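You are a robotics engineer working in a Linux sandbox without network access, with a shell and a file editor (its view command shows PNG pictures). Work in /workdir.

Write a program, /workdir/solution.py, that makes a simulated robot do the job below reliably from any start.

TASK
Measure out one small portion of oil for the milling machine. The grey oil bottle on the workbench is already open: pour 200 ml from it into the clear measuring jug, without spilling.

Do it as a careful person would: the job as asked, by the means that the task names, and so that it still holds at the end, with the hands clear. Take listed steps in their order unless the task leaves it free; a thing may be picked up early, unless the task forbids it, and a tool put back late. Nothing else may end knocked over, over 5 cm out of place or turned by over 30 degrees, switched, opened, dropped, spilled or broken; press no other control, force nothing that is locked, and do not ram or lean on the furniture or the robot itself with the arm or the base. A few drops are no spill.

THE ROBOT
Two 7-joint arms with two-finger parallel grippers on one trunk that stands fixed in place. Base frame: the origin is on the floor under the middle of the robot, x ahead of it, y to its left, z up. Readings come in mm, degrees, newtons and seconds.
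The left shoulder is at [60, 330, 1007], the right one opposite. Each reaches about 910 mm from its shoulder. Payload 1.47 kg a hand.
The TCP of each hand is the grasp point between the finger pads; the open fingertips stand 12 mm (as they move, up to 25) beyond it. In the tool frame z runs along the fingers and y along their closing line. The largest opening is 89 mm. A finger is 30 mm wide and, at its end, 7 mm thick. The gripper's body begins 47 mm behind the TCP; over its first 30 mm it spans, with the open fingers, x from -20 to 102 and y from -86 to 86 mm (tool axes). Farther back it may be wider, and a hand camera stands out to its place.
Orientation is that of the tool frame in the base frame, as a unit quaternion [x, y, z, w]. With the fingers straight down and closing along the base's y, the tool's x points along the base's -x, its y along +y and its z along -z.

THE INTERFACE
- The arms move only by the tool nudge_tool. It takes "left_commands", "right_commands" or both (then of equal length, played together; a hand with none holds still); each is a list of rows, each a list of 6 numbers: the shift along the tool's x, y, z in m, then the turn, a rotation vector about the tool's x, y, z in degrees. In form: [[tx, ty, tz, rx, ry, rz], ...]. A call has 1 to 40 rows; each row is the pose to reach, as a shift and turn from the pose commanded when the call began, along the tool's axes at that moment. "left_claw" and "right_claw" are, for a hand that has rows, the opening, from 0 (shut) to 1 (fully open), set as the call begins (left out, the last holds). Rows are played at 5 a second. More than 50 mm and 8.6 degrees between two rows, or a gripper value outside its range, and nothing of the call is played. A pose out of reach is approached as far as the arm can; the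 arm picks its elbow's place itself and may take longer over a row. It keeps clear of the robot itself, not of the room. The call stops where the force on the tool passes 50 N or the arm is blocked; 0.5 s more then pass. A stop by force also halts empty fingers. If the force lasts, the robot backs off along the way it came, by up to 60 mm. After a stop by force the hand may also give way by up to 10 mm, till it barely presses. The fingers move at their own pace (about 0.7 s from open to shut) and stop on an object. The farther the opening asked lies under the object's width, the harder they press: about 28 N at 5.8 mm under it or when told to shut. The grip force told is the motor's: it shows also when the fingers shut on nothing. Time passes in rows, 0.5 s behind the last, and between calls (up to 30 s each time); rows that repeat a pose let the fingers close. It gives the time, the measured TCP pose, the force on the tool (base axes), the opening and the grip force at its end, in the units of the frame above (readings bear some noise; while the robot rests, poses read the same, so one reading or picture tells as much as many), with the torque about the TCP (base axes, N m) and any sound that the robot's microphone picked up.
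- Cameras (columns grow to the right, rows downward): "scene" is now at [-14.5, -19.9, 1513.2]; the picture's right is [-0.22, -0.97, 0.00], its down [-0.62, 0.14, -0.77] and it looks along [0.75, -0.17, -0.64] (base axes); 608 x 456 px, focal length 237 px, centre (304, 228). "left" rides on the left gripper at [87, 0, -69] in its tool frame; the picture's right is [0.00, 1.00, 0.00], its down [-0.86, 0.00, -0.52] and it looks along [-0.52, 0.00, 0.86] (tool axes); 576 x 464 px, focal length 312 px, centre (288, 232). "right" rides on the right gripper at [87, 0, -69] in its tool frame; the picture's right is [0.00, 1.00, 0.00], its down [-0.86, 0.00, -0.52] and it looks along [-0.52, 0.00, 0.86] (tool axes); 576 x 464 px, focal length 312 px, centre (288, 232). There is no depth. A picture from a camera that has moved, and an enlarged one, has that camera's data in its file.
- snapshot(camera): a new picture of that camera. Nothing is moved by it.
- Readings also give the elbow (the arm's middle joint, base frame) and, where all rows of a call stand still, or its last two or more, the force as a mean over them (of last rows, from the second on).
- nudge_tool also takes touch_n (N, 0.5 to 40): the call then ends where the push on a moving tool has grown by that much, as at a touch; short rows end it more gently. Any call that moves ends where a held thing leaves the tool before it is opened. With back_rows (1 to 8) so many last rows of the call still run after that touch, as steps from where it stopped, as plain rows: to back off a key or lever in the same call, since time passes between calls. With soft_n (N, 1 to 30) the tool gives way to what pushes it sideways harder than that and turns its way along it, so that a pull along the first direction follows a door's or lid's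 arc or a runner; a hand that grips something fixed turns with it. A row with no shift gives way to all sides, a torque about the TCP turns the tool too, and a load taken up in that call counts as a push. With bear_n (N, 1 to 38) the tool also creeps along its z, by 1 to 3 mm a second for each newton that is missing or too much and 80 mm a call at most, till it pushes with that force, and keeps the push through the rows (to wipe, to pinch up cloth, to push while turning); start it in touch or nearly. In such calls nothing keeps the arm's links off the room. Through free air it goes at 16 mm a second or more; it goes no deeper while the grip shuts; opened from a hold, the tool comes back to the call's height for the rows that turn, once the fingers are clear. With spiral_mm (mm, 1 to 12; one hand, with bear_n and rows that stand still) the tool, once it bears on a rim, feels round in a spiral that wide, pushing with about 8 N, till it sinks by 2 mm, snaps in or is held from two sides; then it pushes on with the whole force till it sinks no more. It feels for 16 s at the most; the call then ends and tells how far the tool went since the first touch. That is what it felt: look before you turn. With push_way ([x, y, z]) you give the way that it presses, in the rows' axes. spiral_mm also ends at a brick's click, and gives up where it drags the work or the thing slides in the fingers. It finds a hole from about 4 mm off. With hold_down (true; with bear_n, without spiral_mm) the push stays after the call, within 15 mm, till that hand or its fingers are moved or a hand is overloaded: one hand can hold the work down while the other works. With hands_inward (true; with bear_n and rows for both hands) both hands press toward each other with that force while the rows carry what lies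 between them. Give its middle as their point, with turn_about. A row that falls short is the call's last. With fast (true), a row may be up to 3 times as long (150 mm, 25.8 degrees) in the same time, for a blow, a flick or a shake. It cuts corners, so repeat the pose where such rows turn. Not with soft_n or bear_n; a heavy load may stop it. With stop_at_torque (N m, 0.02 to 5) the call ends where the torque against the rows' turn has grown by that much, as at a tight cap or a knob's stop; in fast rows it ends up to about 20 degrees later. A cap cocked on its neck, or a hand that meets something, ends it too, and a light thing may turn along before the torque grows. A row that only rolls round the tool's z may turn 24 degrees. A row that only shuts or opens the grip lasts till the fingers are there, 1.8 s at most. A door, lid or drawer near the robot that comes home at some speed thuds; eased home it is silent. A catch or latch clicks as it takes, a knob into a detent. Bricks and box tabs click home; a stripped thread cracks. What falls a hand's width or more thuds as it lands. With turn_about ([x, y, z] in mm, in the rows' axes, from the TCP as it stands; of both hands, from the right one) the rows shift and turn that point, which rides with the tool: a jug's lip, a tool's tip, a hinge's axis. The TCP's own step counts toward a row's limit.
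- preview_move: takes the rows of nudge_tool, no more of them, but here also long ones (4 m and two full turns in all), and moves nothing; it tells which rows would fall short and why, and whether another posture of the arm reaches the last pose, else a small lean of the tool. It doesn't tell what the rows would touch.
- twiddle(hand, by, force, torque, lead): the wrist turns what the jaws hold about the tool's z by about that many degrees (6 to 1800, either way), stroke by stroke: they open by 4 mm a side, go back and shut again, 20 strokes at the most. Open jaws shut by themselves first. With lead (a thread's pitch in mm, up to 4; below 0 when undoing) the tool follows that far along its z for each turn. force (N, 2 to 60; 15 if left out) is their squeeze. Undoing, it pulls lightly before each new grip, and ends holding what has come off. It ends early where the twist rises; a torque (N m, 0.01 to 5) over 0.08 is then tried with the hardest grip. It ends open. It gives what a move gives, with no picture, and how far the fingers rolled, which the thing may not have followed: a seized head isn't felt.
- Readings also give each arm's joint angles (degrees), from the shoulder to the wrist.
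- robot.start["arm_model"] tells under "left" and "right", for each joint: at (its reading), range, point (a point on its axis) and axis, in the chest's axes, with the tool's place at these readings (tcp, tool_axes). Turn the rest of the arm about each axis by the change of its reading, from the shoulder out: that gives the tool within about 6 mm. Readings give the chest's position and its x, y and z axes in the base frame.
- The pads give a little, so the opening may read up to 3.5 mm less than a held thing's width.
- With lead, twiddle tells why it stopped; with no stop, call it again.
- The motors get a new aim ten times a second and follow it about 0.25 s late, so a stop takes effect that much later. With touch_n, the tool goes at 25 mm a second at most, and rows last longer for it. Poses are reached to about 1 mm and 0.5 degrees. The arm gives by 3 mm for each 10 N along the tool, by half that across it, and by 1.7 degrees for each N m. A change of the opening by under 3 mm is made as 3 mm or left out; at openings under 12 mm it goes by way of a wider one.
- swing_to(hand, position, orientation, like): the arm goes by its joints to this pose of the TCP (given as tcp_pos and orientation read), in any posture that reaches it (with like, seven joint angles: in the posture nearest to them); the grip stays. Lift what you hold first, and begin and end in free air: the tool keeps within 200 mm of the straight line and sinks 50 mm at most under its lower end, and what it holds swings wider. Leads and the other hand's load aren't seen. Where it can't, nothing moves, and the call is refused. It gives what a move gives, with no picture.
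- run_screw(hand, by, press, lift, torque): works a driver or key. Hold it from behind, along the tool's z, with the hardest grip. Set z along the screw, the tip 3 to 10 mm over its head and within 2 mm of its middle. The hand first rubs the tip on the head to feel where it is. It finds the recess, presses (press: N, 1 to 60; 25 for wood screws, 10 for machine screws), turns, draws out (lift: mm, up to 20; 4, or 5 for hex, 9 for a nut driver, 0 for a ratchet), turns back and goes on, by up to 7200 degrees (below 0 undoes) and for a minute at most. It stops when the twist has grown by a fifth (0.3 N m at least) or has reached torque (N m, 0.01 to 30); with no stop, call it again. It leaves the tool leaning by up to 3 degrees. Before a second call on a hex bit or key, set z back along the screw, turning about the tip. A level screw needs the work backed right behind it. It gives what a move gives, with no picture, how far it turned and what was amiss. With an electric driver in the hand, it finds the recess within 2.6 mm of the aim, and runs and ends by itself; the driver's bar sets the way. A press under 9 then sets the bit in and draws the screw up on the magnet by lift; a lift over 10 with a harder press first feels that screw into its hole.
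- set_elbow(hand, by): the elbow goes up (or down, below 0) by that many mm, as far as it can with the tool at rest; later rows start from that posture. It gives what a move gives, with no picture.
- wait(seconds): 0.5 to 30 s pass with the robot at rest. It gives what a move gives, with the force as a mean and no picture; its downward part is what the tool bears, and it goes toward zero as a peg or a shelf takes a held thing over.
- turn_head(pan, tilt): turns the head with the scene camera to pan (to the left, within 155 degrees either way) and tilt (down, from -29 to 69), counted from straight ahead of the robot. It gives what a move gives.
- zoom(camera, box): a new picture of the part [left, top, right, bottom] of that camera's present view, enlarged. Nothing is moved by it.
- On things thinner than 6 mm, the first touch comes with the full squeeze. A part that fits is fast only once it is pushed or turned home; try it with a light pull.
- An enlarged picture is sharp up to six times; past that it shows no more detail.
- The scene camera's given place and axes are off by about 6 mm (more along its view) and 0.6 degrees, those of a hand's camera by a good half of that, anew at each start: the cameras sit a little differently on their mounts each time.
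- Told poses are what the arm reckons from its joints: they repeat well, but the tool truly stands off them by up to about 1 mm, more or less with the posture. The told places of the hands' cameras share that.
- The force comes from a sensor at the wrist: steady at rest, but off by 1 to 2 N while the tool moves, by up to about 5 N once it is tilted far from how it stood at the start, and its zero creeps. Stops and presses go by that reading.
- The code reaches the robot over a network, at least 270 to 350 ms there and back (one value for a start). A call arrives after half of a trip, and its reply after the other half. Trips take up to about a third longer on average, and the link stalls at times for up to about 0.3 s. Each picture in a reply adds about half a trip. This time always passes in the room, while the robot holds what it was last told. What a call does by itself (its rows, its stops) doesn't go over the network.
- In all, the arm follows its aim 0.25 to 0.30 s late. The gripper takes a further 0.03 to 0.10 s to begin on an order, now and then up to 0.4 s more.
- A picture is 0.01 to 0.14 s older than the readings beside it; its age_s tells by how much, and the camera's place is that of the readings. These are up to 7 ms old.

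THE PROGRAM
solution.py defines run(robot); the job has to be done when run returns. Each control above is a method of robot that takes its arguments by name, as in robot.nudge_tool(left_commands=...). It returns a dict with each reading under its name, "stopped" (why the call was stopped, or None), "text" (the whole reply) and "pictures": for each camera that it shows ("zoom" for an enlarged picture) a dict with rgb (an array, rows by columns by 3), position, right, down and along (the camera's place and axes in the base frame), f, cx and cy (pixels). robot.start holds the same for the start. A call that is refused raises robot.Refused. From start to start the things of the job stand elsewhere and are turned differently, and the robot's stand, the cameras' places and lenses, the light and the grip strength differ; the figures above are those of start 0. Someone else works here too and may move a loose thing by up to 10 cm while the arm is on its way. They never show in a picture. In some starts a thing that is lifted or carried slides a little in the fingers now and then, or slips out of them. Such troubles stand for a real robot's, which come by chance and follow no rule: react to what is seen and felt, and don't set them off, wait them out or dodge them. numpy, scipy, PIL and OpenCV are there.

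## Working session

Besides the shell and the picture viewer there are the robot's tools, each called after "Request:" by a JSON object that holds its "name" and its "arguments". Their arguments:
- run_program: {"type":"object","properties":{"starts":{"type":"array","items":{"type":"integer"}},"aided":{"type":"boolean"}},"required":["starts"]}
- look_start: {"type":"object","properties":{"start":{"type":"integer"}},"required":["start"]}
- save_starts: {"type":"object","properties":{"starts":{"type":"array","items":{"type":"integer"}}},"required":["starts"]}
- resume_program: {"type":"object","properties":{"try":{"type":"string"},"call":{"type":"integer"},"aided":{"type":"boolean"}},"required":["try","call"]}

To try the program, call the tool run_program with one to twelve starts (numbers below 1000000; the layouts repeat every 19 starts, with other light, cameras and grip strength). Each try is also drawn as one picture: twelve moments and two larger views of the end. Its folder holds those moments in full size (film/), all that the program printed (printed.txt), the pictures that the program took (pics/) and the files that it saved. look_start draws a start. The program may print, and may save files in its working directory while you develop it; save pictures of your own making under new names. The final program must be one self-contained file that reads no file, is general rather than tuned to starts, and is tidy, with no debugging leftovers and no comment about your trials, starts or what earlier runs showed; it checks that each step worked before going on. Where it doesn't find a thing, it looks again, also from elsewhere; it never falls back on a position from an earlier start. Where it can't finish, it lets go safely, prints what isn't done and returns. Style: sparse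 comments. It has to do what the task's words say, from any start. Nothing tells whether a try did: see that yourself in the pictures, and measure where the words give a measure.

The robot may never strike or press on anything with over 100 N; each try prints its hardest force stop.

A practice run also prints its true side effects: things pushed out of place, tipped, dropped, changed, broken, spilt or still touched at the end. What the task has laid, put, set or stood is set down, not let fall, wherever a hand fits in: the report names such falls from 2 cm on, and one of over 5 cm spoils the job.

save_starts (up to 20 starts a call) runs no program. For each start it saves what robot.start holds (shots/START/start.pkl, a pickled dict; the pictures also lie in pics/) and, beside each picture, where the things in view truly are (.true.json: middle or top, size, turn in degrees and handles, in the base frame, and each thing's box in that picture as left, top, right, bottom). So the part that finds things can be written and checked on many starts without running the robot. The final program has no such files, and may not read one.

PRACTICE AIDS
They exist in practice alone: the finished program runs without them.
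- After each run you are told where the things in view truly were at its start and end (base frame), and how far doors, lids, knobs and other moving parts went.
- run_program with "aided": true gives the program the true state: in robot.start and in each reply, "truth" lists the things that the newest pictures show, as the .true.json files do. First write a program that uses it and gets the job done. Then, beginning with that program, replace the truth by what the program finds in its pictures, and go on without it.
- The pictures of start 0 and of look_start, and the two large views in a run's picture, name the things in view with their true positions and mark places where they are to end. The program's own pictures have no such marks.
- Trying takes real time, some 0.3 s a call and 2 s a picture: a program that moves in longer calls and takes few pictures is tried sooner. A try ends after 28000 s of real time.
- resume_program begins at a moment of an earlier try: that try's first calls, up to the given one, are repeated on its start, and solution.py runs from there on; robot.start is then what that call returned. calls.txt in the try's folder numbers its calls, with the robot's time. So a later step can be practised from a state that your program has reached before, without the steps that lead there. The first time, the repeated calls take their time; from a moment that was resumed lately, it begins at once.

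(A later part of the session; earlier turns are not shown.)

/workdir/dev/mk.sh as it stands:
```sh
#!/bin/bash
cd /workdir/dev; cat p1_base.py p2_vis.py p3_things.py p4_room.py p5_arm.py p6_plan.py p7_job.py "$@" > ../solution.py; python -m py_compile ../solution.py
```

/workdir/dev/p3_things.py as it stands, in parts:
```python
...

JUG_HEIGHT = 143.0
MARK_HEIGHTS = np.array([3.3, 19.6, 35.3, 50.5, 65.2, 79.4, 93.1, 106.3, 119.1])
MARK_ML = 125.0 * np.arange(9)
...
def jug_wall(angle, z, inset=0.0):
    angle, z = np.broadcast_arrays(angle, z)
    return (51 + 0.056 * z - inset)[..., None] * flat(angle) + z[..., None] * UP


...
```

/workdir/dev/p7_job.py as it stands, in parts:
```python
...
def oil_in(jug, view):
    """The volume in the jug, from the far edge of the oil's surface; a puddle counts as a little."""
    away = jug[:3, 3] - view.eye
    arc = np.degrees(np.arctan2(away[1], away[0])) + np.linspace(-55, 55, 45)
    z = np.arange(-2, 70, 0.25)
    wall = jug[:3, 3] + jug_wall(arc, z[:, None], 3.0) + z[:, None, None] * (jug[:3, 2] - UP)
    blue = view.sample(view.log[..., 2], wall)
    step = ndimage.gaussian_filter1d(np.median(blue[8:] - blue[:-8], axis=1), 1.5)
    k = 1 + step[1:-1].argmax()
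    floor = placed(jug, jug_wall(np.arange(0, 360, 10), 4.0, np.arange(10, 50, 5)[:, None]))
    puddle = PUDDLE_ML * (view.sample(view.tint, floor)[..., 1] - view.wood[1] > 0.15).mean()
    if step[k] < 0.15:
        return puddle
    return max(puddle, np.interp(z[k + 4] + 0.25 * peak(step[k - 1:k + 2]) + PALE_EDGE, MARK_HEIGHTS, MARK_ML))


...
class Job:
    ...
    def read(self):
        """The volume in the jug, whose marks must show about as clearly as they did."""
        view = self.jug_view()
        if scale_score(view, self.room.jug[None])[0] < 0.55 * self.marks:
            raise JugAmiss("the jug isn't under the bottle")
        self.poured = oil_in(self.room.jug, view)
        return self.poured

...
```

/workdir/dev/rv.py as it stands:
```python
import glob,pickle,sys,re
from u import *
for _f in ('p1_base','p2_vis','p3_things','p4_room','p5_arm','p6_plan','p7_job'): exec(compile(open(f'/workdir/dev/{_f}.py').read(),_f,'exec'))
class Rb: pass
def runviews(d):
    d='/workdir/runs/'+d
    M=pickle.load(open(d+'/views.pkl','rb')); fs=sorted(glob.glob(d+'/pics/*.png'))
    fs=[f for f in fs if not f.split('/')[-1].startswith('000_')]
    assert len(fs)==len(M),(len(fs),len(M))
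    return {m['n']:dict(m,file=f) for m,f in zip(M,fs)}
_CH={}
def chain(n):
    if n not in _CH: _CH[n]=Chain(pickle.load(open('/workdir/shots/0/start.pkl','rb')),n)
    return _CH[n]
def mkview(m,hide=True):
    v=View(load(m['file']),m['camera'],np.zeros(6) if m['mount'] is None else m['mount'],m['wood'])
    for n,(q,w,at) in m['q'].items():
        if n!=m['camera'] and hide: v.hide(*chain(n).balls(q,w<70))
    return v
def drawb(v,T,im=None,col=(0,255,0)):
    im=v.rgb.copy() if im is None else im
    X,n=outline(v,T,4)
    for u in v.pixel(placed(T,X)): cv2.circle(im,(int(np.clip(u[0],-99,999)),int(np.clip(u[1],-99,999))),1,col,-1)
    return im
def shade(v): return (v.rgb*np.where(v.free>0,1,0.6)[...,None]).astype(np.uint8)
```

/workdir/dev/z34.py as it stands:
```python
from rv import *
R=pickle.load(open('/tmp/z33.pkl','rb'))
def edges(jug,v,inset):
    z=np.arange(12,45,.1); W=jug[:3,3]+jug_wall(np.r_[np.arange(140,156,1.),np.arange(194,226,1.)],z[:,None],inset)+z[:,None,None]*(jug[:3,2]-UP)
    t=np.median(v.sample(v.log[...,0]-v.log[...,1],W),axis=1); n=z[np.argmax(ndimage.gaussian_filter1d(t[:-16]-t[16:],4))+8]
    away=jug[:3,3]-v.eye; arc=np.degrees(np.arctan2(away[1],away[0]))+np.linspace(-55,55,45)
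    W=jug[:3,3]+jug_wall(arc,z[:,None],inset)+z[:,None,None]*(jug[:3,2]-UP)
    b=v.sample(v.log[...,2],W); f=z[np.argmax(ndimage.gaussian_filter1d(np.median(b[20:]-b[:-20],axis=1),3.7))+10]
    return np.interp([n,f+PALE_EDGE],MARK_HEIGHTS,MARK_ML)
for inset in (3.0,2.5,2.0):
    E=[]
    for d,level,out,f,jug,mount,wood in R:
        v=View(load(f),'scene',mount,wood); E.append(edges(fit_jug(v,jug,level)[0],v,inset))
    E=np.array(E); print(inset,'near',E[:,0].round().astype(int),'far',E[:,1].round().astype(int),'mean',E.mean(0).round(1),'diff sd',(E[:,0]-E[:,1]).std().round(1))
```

```bash
cd /workdir/dev; mkdir -p old/v054; cp p?_*.py old/v054/; cp ../solution.py old/v054/solution.py
python - <<'EOF'
s=open('p7_job.py').read()
assert s.count("jug_wall(arc, z[:, None], 3.0)")==1
open('p7_job.py','w').write(s.replace("jug_wall(arc, z[:, None], 3.0)","jug_wall(arc, z[:, None], JUG_WALL)"))
s=open('p3_things.py').read()
assert s.count("JUG_HEIGHT = 143.0\n")==1
open('p3_things.py','w').write(s.replace("JUG_HEIGHT = 143.0\n","JUG_HEIGHT, JUG_WALL = 143.0, 2.5\n"))
EOF
./mk.sh; diff old/v054/solution.py ../solution.py; awk 'length>120' ../solution.py | wc -l
```

```text
386c386
< JUG_HEIGHT = 143.0
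---
> JUG_HEIGHT, JUG_WALL = 143.0, 2.5
964c964
<     wall = jug[:3, 3] + jug_wall(arc, z[:, None], 3.0) + z[:, None, None] * (jug[:3, 2] - UP)
---
>     wall = jug[:3, 3] + jug_wall(arc, z[:, None], JUG_WALL) + z[:, None, None] * (jug[:3, 2] - UP)
0
```

Request:
{"name": "run_program", "arguments": {"starts": [212,213,214,215,216,217,218,219,220,221,222,223]}}

```text
start 212: the program ran to its end; ended at 158 s after 119 calls; force stops 0; side effects: none; picture: runs/055_start212/film.png
truly, at the start (base frame, mm): way oil bottle middle [727.0, 46.0, 991.0], turned 121.0 degrees; measuring jug middle [798.0, 254.0, 954.0], turned -91.0 degrees; parts scale tare button middle [684.0, -605.0, 899.0], slid to -0.0 (shut 0.0, open 2.0)
truly, at the end (base frame, mm): way oil bottle middle [729.0, 43.0, 991.0], turned 121.0 degrees; measuring jug middle [798.0, 255.0, 953.0], turned -90.0 degrees; deburring stone middle [710.0, -340.0, 892.0], turned 0.0 degrees
truly, parts that move: parts scale tare button slides from 0 (shut) to 2 (open) mm: -0 at the start, -0 to -0 on the way, -0 at the end; spray button slides from 0 (shut) to 4 (open) mm: -0 at the start, -0 to -0 on the way, -0 at the end; left workbench drawer slides from 0 (shut) to 465 (open) mm: 0 at the start, 0 to 0 on the way, 0 at the end
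Done: about 200 ml of oil are in the jug.

start 213: the program ran to its end; ended at 265 s after 181 calls; force stops 0; side effects: none; picture: runs/055_start213/film.png
truly, at the start (base frame, mm): way oil bottle middle [745.0, -146.0, 991.0], turned -120.0 degrees; measuring jug middle [748.0, 104.0, 954.0], turned -91.0 degrees
truly, at the end (base frame, mm): way oil bottle middle [743.0, -145.0, 991.0], turned -120.0 degrees; measuring jug middle [748.0, 105.0, 953.0], turned -90.0 degrees; deburring stone middle [660.0, -490.0, 892.0], turned 0.0 degrees; job card middle [650.0, -300.0, 881.0], turned -90.0 degrees
truly, parts that move: spray button slides from 0 (shut) to 4 (open) mm: -0 at the start, -0 to -0 on the way, -0 at the end; spray bottle trigger turns from 0 (shut) to 20 (open) degrees: -0 at the start, -0 to -0 on the way, -0 at the end; left workbench drawer slides from 0 (shut) to 465 (open) mm: 0 at the start, 0 to 0 on the way, 0 at the end
Done: about 197 ml of oil are in the jug.

start 214: the program ran to its end; ended at 247 s after 179 calls; force stops 0; side effects: none; picture: runs/055_start214/film.png
truly, at the start (base frame, mm): way oil bottle middle [654.0, 63.0, 991.0], turned -107.0 degrees; measuring jug middle [748.0, 254.0, 954.0], turned -91.0 degrees; parts scale tare button middle [634.0, -605.0, 899.0], slid to -0.0 (shut 0.0, open 2.0)
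truly, at the end (base frame, mm): way oil bottle middle [654.0, 59.0, 991.0], turned -107.0 degrees; measuring jug middle [748.0, 255.0, 953.0], turned -90.0 degrees; deburring stone middle [660.0, -340.0, 892.0], turned 0.0 degrees; parts scale tare button middle [634.0, -605.0, 899.0], slid to -0.0 (shut 0.0, open 2.0)
truly, parts that move: parts scale tare button slides from 0 (shut) to 2 (open) mm: -0 at the start, -0 to -0 on the way, -0 at the end; spray button slides from 0 (shut) to 4 (open) mm: -0 at the start, -0 to -0 on the way, -0 at the end; left workbench drawer slides from 0 (shut) to 465 (open) mm: 0 at the start, 0 to 0 on the way, 0 at the end
Done: about 202 ml of oil are in the jug.

start 215: the program ran to its end; ended at 305 s after 228 calls; force stops 0; side effects: none; picture: runs/055_start215/film.png
truly, at the start (base frame, mm): way oil bottle middle [676.0, -21.0, 991.0], turned -98.0 degrees; measuring jug middle [798.0, 204.0, 954.0], turned -91.0 degrees
truly, at the end (base frame, mm): way oil bottle middle [678.0, -20.0, 991.0], turned -99.0 degrees; measuring jug middle [798.0, 205.0, 953.0], turned -90.0 degrees; deburring stone middle [710.0, -390.0, 892.0], turned 0.0 degrees
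truly, parts that move: spray button slides from 0 (shut) to 4 (open) mm: -0 at the start, -0 to -0 on the way, -0 at the end; left workbench drawer slides from 0 (shut) to 465 (open) mm: 0 at the start, 0 to 0 on the way, 0 at the end
Setback: the bottle has slipped in the fingers.
Done: about 203 ml of oil are in the jug.

start 216: the program ran to its end; ended at 205 s after 155 calls; force stops 0; side effects: none; picture: runs/055_start216/film.png
truly, at the start (base frame, mm): way oil bottle middle [613.0, -6.0, 991.0], turned -4.0 degrees; measuring jug middle [648.0, 204.0, 954.0], turned -91.0 degrees; parts scale tare button middle [534.0, -655.0, 899.0], slid to -0.0 (shut 0.0, open 2.0); deburring stone middle [560.0, -390.0, 892.0], turned 0.0 degrees
truly, at the end (base frame, mm): way oil bottle middle [609.0, -3.0, 991.0], turned -4.0 degrees; measuring jug middle [648.0, 205.0, 953.0], turned -90.0 degrees; deburring stone middle [560.0, -390.0, 892.0], turned 0.0 degrees; microfibre cloth middle [650.0, 419.0, 883.0], its own corners [[486.0, 588.0, 884.0], [484.0, 265.0, 883.0], [804.0, 255.0, 883.0], [809.0, 579.0, 883.0]], 100% lying open; job card middle [550.0, -200.0, 881.0], turned -90.0 degrees; parts scale middle [620.0, -600.0, 889.0], turned -90.0 degrees; parts scale tare button middle [534.0, -655.0, 899.0], slid to -0.0 (shut 0.0, open 2.0)
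truly, parts that move: parts scale tare button slides from 0 (shut) to 2 (open) mm: -0 at the start, -0 to -0 on the way, -0 at the end; spray button slides from 0 (shut) to 4 (open) mm: -0 at the start, -0 to -0 on the way, -0 at the end; left workbench drawer slides from 0 (shut) to 465 (open) mm: 0 at the start, 0 to 0 on the way, 0 at the end; spray bottle trigger turns from 0 (shut) to 20 (open) degrees: -0 at the start, -0 to -0 on the way, -0 at the end
Setback: the bottle has slipped in the fingers.
Done: about 199 ml of oil are in the jug.

start 217: the program ran to its end; ended at 240 s after 179 calls; force stops 0; side effects: none; picture: runs/055_start217/film.png
truly, at the start (base frame, mm): way oil bottle middle [625.0, -143.0, 991.0], turned -151.0 degrees; measuring jug middle [748.0, 104.0, 954.0], turned -91.0 degrees
truly, at the end (base frame, mm): way oil bottle middle [627.0, -142.0, 991.0], turned -152.0 degrees; measuring jug middle [748.0, 105.0, 953.0], turned -90.0 degrees; deburring stone middle [660.0, -490.0, 892.0], turned 0.0 degrees; job card middle [650.0, -300.0, 881.0], turned -90.0 degrees
truly, parts that move: spray button slides from 0 (shut) to 4 (open) mm: -0 at the start, -0 to -0 on the way, -0 at the end; left workbench drawer slides from 0 (shut) to 465 (open) mm: 0 at the start, 0 to 0 on the way, 0 at the end
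Done: about 201 ml of oil are in the jug.

start 218: the program ran to its end; ended at 151 s after 114 calls; force stops 0; side effects: none; picture: runs/055_start218/film.png
truly, at the start (base frame, mm): way oil bottle middle [539.0, -13.0, 991.0], turned 115.0 degrees; measuring jug middle [698.0, 204.0, 954.0], turned -91.0 degrees; job card middle [600.0, -200.0, 881.0], turned -90.0 degrees
truly, at the end (base frame, mm): way oil bottle middle [539.0, -13.0, 991.0], turned 115.0 degrees; measuring jug middle [698.0, 205.0, 953.0], turned -90.0 degrees; deburring stone middle [610.0, -390.0, 892.0], turned 0.0 degrees; job card middle [600.0, -200.0, 881.0], turned -90.0 degrees; microfibre cloth middle [700.0, 419.0, 883.0], its own corners [[536.0, 588.0, 884.0], [534.0, 265.0, 883.0], [854.0, 255.0, 883.0], [859.0, 579.0, 883.0]], 100% lying open; parts scale tare button middle [584.0, -655.0, 899.0], slid to -0.0 (shut 0.0, open 2.0)
truly, parts that move: parts scale tare button slides from 0 (shut) to 2 (open) mm: -0 at the start, -0 to -0 on the way, -0 at the end; spray button slides from 0 (shut) to 4 (open) mm: -0 at the start, -0 to -0 on the way, -0 at the end; left workbench drawer slides from 0 (shut) to 465 (open) mm: 0 at the start, 0 to 0 on the way, 0 at the end
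Done: about 200 ml of oil are in the jug.

start 219: the program ran to its end; ended at 163 s after 125 calls; force stops 0; side effects: none; picture: runs/055_start219/film.png
truly, at the start (base frame, mm): way oil bottle middle [559.0, 133.0, 991.0], turned 117.0 degrees; measuring jug middle [698.0, 204.0, 954.0], turned -91.0 degrees
truly, at the end (base frame, mm): way oil bottle middle [560.0, 133.0, 991.0], turned 117.0 degrees; measuring jug middle [698.0, 205.0, 953.0], turned -90.0 degrees; deburring stone middle [610.0, -390.0, 892.0], turned 0.0 degrees; job card middle [600.0, -200.0, 881.0], turned -90.0 degrees; microfibre cloth middle [700.0, 419.0, 883.0], its own corners [[536.0, 588.0, 884.0], [534.0, 265.0, 883.0], [854.0, 255.0, 883.0], [859.0, 579.0, 883.0]], 100% lying open; parts scale tare button middle [584.0, -655.0, 899.0], slid to -0.0 (shut 0.0, open 2.0)
truly, parts that move: parts scale tare button slides from 0 (shut) to 2 (open) mm: -0 at the start, -0 to -0 on the way, -0 at the end; spray button slides from 0 (shut) to 4 (open) mm: -0 at the start, -0 to -0 on the way, -0 at the end; left workbench drawer slides from 0 (shut) to 465 (open) mm: 0 at the start, 0 to 0 on the way, 0 at the end
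Done: about 203 ml of oil are in the jug.

start 220: the program ran to its end; ended at 232 s after 166 calls; force stops 0; side effects: none; picture: runs/055_start220/film.png
truly, at the start (base frame, mm): way oil bottle middle [591.0, -120.0, 991.0], turned 99.0 degrees; measuring jug middle [748.0, 154.0, 954.0], turned -91.0 degrees
truly, at the end (base frame, mm): way oil bottle middle [593.0, -120.0, 991.0], turned 99.0 degrees; measuring jug middle [748.0, 155.0, 953.0], turned -90.0 degrees; deburring stone middle [660.0, -440.0, 892.0], turned 0.0 degrees; job card middle [650.0, -250.0, 881.0], turned -90.0 degrees
truly, parts that move: spray button slides from 0 (shut) to 4 (open) mm: -0 at the start, -0 to -0 on the way, -0 at the end; left workbench drawer slides from 0 (shut) to 465 (open) mm: 0 at the start, 0 to 0 on the way, 0 at the end
Setback: the bottle has slipped in the fingers.
Done: about 199 ml of oil are in the jug.

start 221: the program ran to its end; ended at 142 s after 110 calls; force stops 0; side effects: none; picture: runs/055_start221/film.png
truly, at the start (base frame, mm): way oil bottle middle [541.0, -59.0, 991.0], turned -70.0 degrees; measuring jug middle [698.0, 104.0, 954.0], turned -91.0 degrees
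truly, at the end (base frame, mm): way oil bottle middle [539.0, -60.0, 991.0], turned -70.0 degrees; measuring jug middle [698.0, 105.0, 953.0], turned -90.0 degrees; deburring stone middle [610.0, -490.0, 892.0], turned 0.0 degrees; job card middle [600.0, -300.0, 881.0], turned -90.0 degrees; microfibre cloth middle [700.0, 319.0, 883.0], its own corners [[536.0, 488.0, 884.0], [534.0, 165.0, 883.0], [854.0, 155.0, 883.0], [859.0, 479.0, 883.0]], 100% lying open
truly, parts that move: spray button slides from 0 (shut) to 4 (open) mm: -0 at the start, -0 to -0 on the way, -0 at the end; left workbench drawer slides from 0 (shut) to 465 (open) mm: 0 at the start, 0 to 0 on the way, 0 at the end
Done: about 200 ml of oil are in the jug.

start 222: the program ran to its end; ended at 264 s after 180 calls; force stops 0; side effects: none; picture: runs/055_start222/film.png
truly, at the start (base frame, mm): way oil bottle middle [783.0, -311.0, 991.0], turned 97.0 degrees; measuring jug middle [798.0, 104.0, 954.0], turned -91.0 degrees
truly, at the end (base frame, mm): way oil bottle middle [786.0, -311.0, 991.0], turned 97.0 degrees; measuring jug middle [798.0, 105.0, 953.0], turned -90.0 degrees; deburring stone middle [710.0, -490.0, 892.0], turned 0.0 degrees; job card middle [700.0, -300.0, 881.0], turned -90.0 degrees
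truly, parts that move: spray button slides from 0 (shut) to 4 (open) mm: -0 at the start, -0 to -0 on the way, -0 at the end; spray bottle trigger turns from 0 (shut) to 20 (open) degrees: -0 at the start, -0 to -0 on the way, -0 at the end; left workbench drawer slides from 0 (shut) to 465 (open) mm: 0 at the start, 0 to 0 on the way, 0 at the end
Done: about 198 ml of oil are in the jug.

start 223: the program ran to its end; ended at 259 s after 183 calls; force stops 0; side effects: none; picture: runs/055_start223/film.png
truly, at the start (base frame, mm): way oil bottle middle [739.0, -17.0, 991.0], turned 47.0 degrees; measuring jug middle [798.0, 154.0, 954.0], turned -91.0 degrees
truly, at the end (base frame, mm): way oil bottle middle [741.0, -17.0, 991.0], turned 47.0 degrees; measuring jug middle [798.0, 155.0, 953.0], turned -90.0 degrees; deburring stone middle [710.0, -440.0, 892.0], turned 0.0 degrees
truly, parts that move: spray button slides from 0 (shut) to 4 (open) mm: -0 at the start, -0 to -0 on the way, -0 at the end; left workbench drawer slides from 0 (shut) to 465 (open) mm: 0 at the start, 0 to 0 on the way, 0 at the end; spray bottle trigger turns from 0 (shut) to 20 (open) degrees: -0 at the start, -0 to -0 on the way, -0 at the end
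Setback: the right arm was held up (stopped in row 8 (right hand): the held thing left the tool; the commanded pose is now the measured one).
Done: about 198 ml of oil are in the jug.
```

```bash
cd /workdir/dev; python z33.py 055 | cut -c1-90; python z34.py; python z25.py 055 >/dev/null; cat ../runs/055_start223/calls.txt | awk '{printf "%s:%s:%s ", $1,$2,$4}'; echo; ls ../runs/055_start223/film
```

```text
212 879.3 200 [0 m0.88 n199 f204 l-0.0,-1.3 z3.6] [7 m0.88 n198 f205 l0.0,-1.3 z3.0]
213 880.2 197 [0 m0.86 n196 f198 l-0.1,-1.5 z4.8] [15 m0.75 n200 f198 l-0.0,-1.6 z4.0] [19
214 880.1 202 [0 m0.88 n202 f207 l0.3,-1.2 z3.4] [7 m0.88 n201 f205 l0.2,-1.3 z4.1] [10 m0
215 879.2 203 [0 m0.88 n205 f207 l0.0,-1.3 z4.0] [7 m0.88 n205 f206 l-0.0,-1.2 z4.3] [14 m
216 879.6 199 [0 m0.90 n197 f201 l0.1,-1.2 z4.3] [7 m0.90 n197 f200 l0.0,-1.2 z4.9] [14 m0
217 879.9 201 [0 m0.91 n200 f204 l0.2,-1.3 z3.4] [7 m0.91 n200 f203 l0.2,-1.3 z3.9] [10 m0
218 879.6 200 [0 m0.91 n202 f207 l0.3,-1.2 z3.5] [7 m0.90 n203 f207 l0.3,-1.1 z3.2] [14 m0
219 879.9 203 [0 m0.89 n205 f208 l0.3,-1.1 z3.2] [7 m0.89 n203 f206 l0.2,-1.2 z3.6] [10 m0
220 879.5 199 [0 m0.90 n199 f202 l0.1,-1.3 z3.7] [7 m0.90 n197 f201 l0.1,-1.3 z3.7]
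221 879.9 200 [0 m0.89 n198 f200 l0.1,-1.5 z4.6] [7 m0.89 n198 f200 l0.0,-1.5 z4.7]
222 880.4 198 [0 m0.88 n195 f199 l0.5,-1.5 z3.4] [7 m0.87 n193 f198 l0.4,-1.5 z3.9] [32 m0
223 880.0 198 [0 m0.87 n196 f200 l-0.1,-1.4 z4.9] [7 m0.82 n195 f201 l-0.0,-1.3 z4.2] [28 
3.0 near [199 196 202 205 197 200 202 205 199 198 195 196] far [207 201 210 209 205 207 209 211 205 204 202 203] mean [199.5 206.1] diff sd 1.1
2.5 near [202 199 205 208 201 204 206 209 204 203 198 199] far [205 197 207 206 201 204 206 208 201 201 199 200] mean [203.2 202.9] diff sd 1.5
2.0 near [206 203 209 212 206 207 211 212 208 207 201 202] far [201 195 204 203 197 201 203 205 199 197 197 197] mean [207.1 199.8] diff sd 1.7
1:3.3:swing_to 2:6.9:swing_to 3:8.2:nudge_tool 4:8.6:snapshot 5:9.1:snapshot 6:11.4:nudge_tool 7:11.7:snapshot 8:12.3:snapshot 9:15.1:nudge_tool 10:15.4:snapshot 11:16.0:snapshot 12:17.6:nudge_tool 13:18.0:snapshot 14:18.5:snapshot 15:21.0:nudge_tool 16:22.4:turn_head 17:22.8:snapshot 18:23.3:zoom 19:27.1:zoom 20:32.8:swing_to 21:33.2:snapshot 22:33.7:zoom 23:35.2:nudge_tool 24:35.6:snapshot 25:36.1:zoom 26:37.8:nudge_tool 27:38.2:snapshot 28:38.7:zoom 29:40.6:nudge_tool 30:40.9:snapshot 31:41.5:zoom 32:43.4:wait 33:45.6:nudge_tool 34:47.5:nudge_tool 35:49.6:wait 36:49.9:zoom 37:50.5:snapshot 38:51.5:zoom 39:55.3:nudge_tool 40:57.1:wait 41:59.6:nudge_tool 42:61.2:nudge_tool 43:62.5:nudge_tool 44:65.0:swing_to 45:66.1:nudge_tool 46:66.5:snapshot 47:67.1:snapshot 48:69.3:nudge_tool 49:69.7:snapshot 50:70.2:snapshot 51:72.4:nudge_tool 52:72.7:snapshot 53:73.3:snapshot 54:75.5:nudge_tool 55:75.9:snapshot 56:76.4:snapshot 57:78.7:nudge_tool 58:80.1:turn_head 59:80.5:snapshot 60:81.0:zoom 61:81.5:zoom 62:84.8:zoom 63:90.7:swing_to 64:91.0:snapshot 65:91.6:zoom 66:93.7:nudge_tool 67:94.2:snapshot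 68:94.7:zoom 69:96.3:nudge_tool 70:96.7:snapshot 71:97.2:zoom 72:99.3:nudge_tool 73:99.7:snapshot 74:100.2:zoom 75:102.1:wait 76:104.4:nudge_tool 77:106.4:nudge_tool 78:108.5:wait 79:108.8:zoom 80:109.4:snapshot 81:110.4:zoom 82:111.0:zoom 83:115.8:nudge_tool 84:116.2:zoom 85:116.7:snapshot 86:117.7:zoom 87:118.4:zoom 88:123.9:nudge_tool 89:124.3:zoom 90:124.8:snapshot 91:125.7:zoom 92:129.8:nudge_tool 93:130.2:zoom 94:130.7:snapshot 95:131.7:zoom 96:135.3:nudge_tool 97:135.7:zoom 98:136.3:snapshot 99:137.2:zoom 100:141.0:nudge_tool 101:141.4:zoom 102:141.9:snapshot 103:142.9:zoom 104:147.0:nudge_tool 105:147.4:zoom 106:148.7:nudge_tool 107:149.0:zoom 108:150.3:nudge_tool 109:150.7:zoom 110:151.9:nudge_tool 111:152.3:zoom 112:153.5:nudge_tool 113:153.9:zoom 114:155.2:nudge_tool 115:155.6:zoom 116:157.3:nudge_tool 117:157.7:zoom 118:158.2:zoom 119:158.8:zoom 120:159.3:zoom 121:159.9:zoom 122:160.4:zoom 123:163.4:nudge_tool 124:167.2:wait 125:167.6:zoom 126:169.8:nudge_tool 127:170.2:zoom 128:170.7:snapshot 129:174.8:nudge_tool 130:175.1:zoom 131:175.7:snapshot 132:180.0:nudge_tool 133:180.3:zoom 134:180.9:snapshot 135:181.9:zoom 136:185.3:nudge_tool 137:185.7:zoom 138:186.3:snapshot 139:187.3:zoom 140:188.0:zoom 141:192.7:nudge_tool 142:193.1:zoom 143:193.7:snapshot 144:194.7:zoom 145:195.3:zoom 146:201.4:nudge_tool 147:203.7:nudge_tool 148:205.4:nudge_tool 149:207.5:nudge_tool 150:207.8:snapshot 151:208.4:zoom 152:212.0:swing_to 153:215.1:swing_to 154:215.5:snapshot 155:216.1:zoom 156:218.0:nudge_tool 157:218.3:snapshot 158:218.9:zoom 159:220.5:nudge_tool 160:220.8:snapshot 161:221.4:zoom 162:223.3:nudge_tool 163:223.6:snapshot 164:224.2:zoom 165:226.1:wait 166:228.4:nudge_tool 167:230.2:nudge_tool 168:232.3:wait 169:232.7:zoom 170:233.2:snapshot 171:234.2:zoom 172:237.9:nudge_tool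 173:238.3:zoom 174:238.9:snapshot 175:239.9:zoom 176:245.3:nudge_tool 177:248.3:nudge_tool 178:250.1:nudge_tool 179:252.8:nudge_tool 180:253.2:snapshot 181:253.7:zoom 182:256.3:swing_to 183:259.1:swing_to 
00_0s.png
01_18s.png
02_38s.png
03_55s.png
04_72s.png
05_91s.png
06_108s.png
07_131s.png
08_157s.png
09_193s.png
10_228s.png
11_259s.png
```

View /workdir/runs/055_start223/film.png

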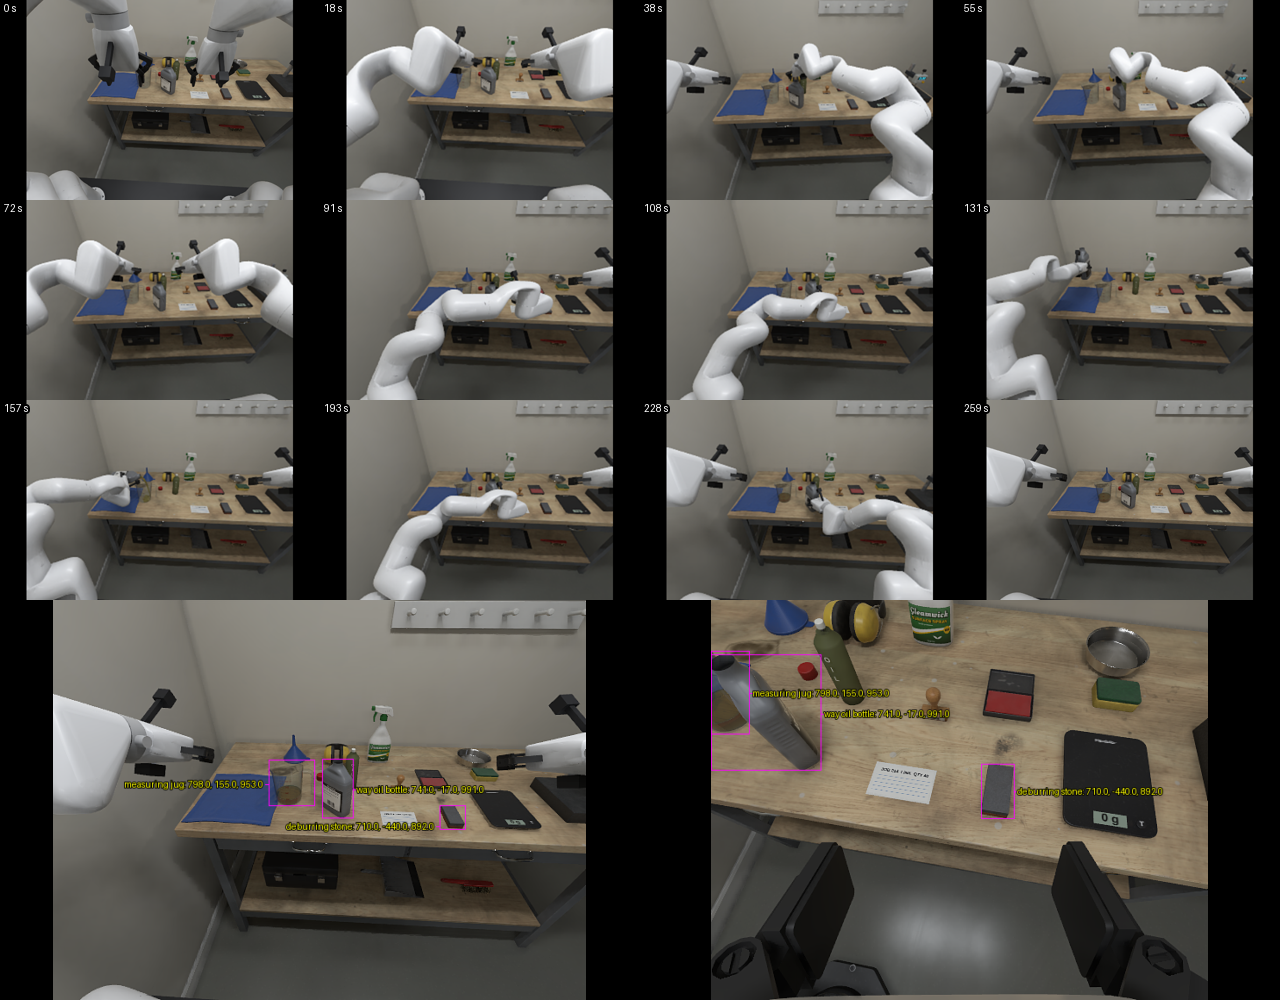

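View /tmp/z25.png

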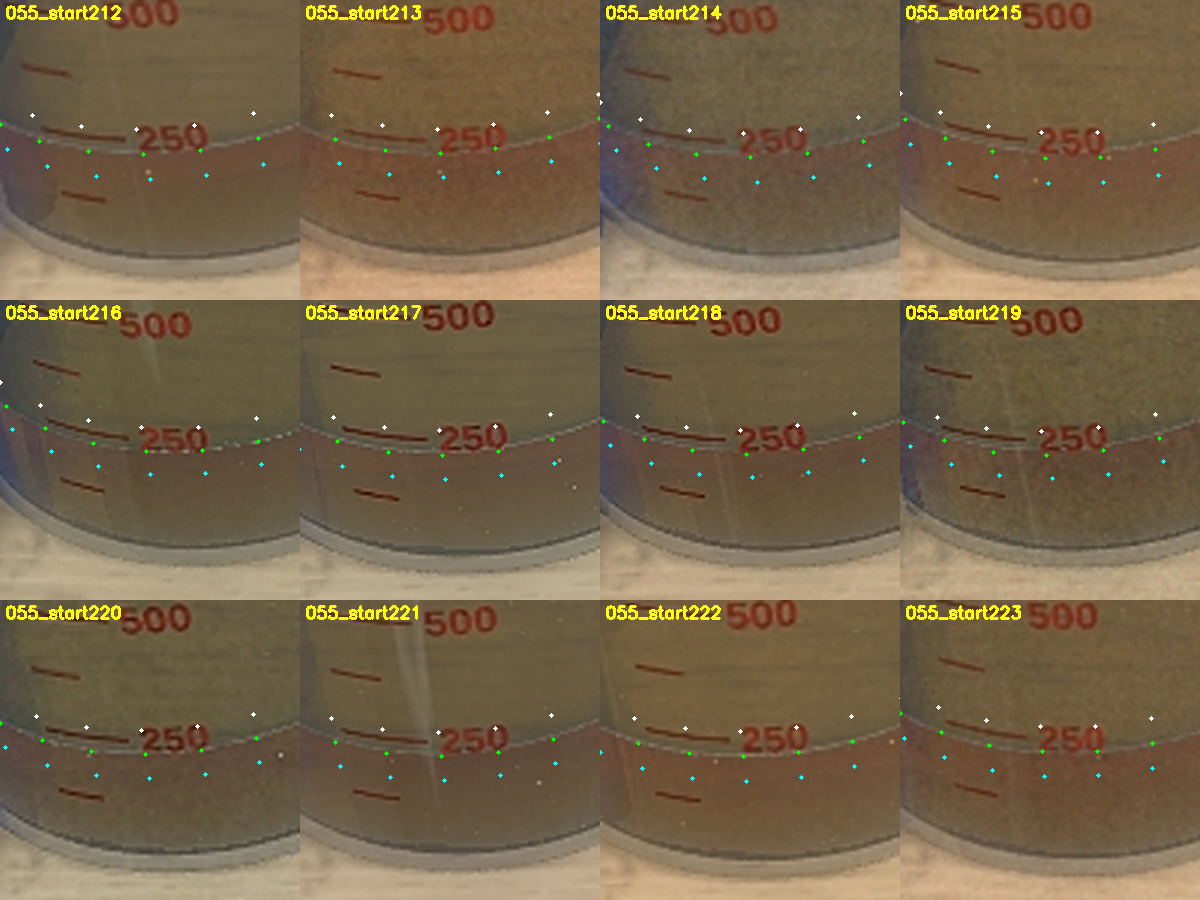

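```bash
cd /workdir; cmp solution.py runs/055_start223/solution.py && echo same; grep -nE "open\(|pickle|truth|import " solution.py; grep -c "#" solution.py; grep -n "#" solution.py | grep -v -- "-----"; cat runs/055_start223/printed.txt
```

```text
same
2:import time
3:from functools import cached_property
5:import cv2
6:import numpy as np
7:from scipy import ndimage
8:from scipy.optimize import least_squares
9:from scipy.spatial.transform import Rotation as Rot
26
174:            # Seen at a slant, the bottle's walls are dark and mirror the wood.
267:# Height, half width, half thickness and squareness.
389:# How well the scale has to agree with a picture.
466:    # The scale looks much the same when it is shifted by a mark or two.
534:        # A plain cloth lies flat, whatever false depths it gives.
566:# Spheres (x, y, z, radius) around the hand in its tool frame, and around the bottle.
724:# An arm that is nearly straight falls short of its aim.
935:# What the bottle can hold at each tilt.
938:# The stream weakens by a factor of e for each FADE_ML that has left, and runs on for a while after the stop.
940:# How much more than is missing the tilt has to release, for the pour to take about POUR_S.
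942:# The oil's colour fades out this far under the edge of its surface.
1108:            return self.room.jug  # Behind the bottle for now; it is looked at again before any oil runs.
1187:        arm.failed.append(posture)  # Until the fingers have closed on the bottle.
Setback: the right arm was held up (stopped in row 8 (right hand): the held thing left the tool; the commanded pose is now the measured one).
Done: about 198 ml of oil are in the jug.
```

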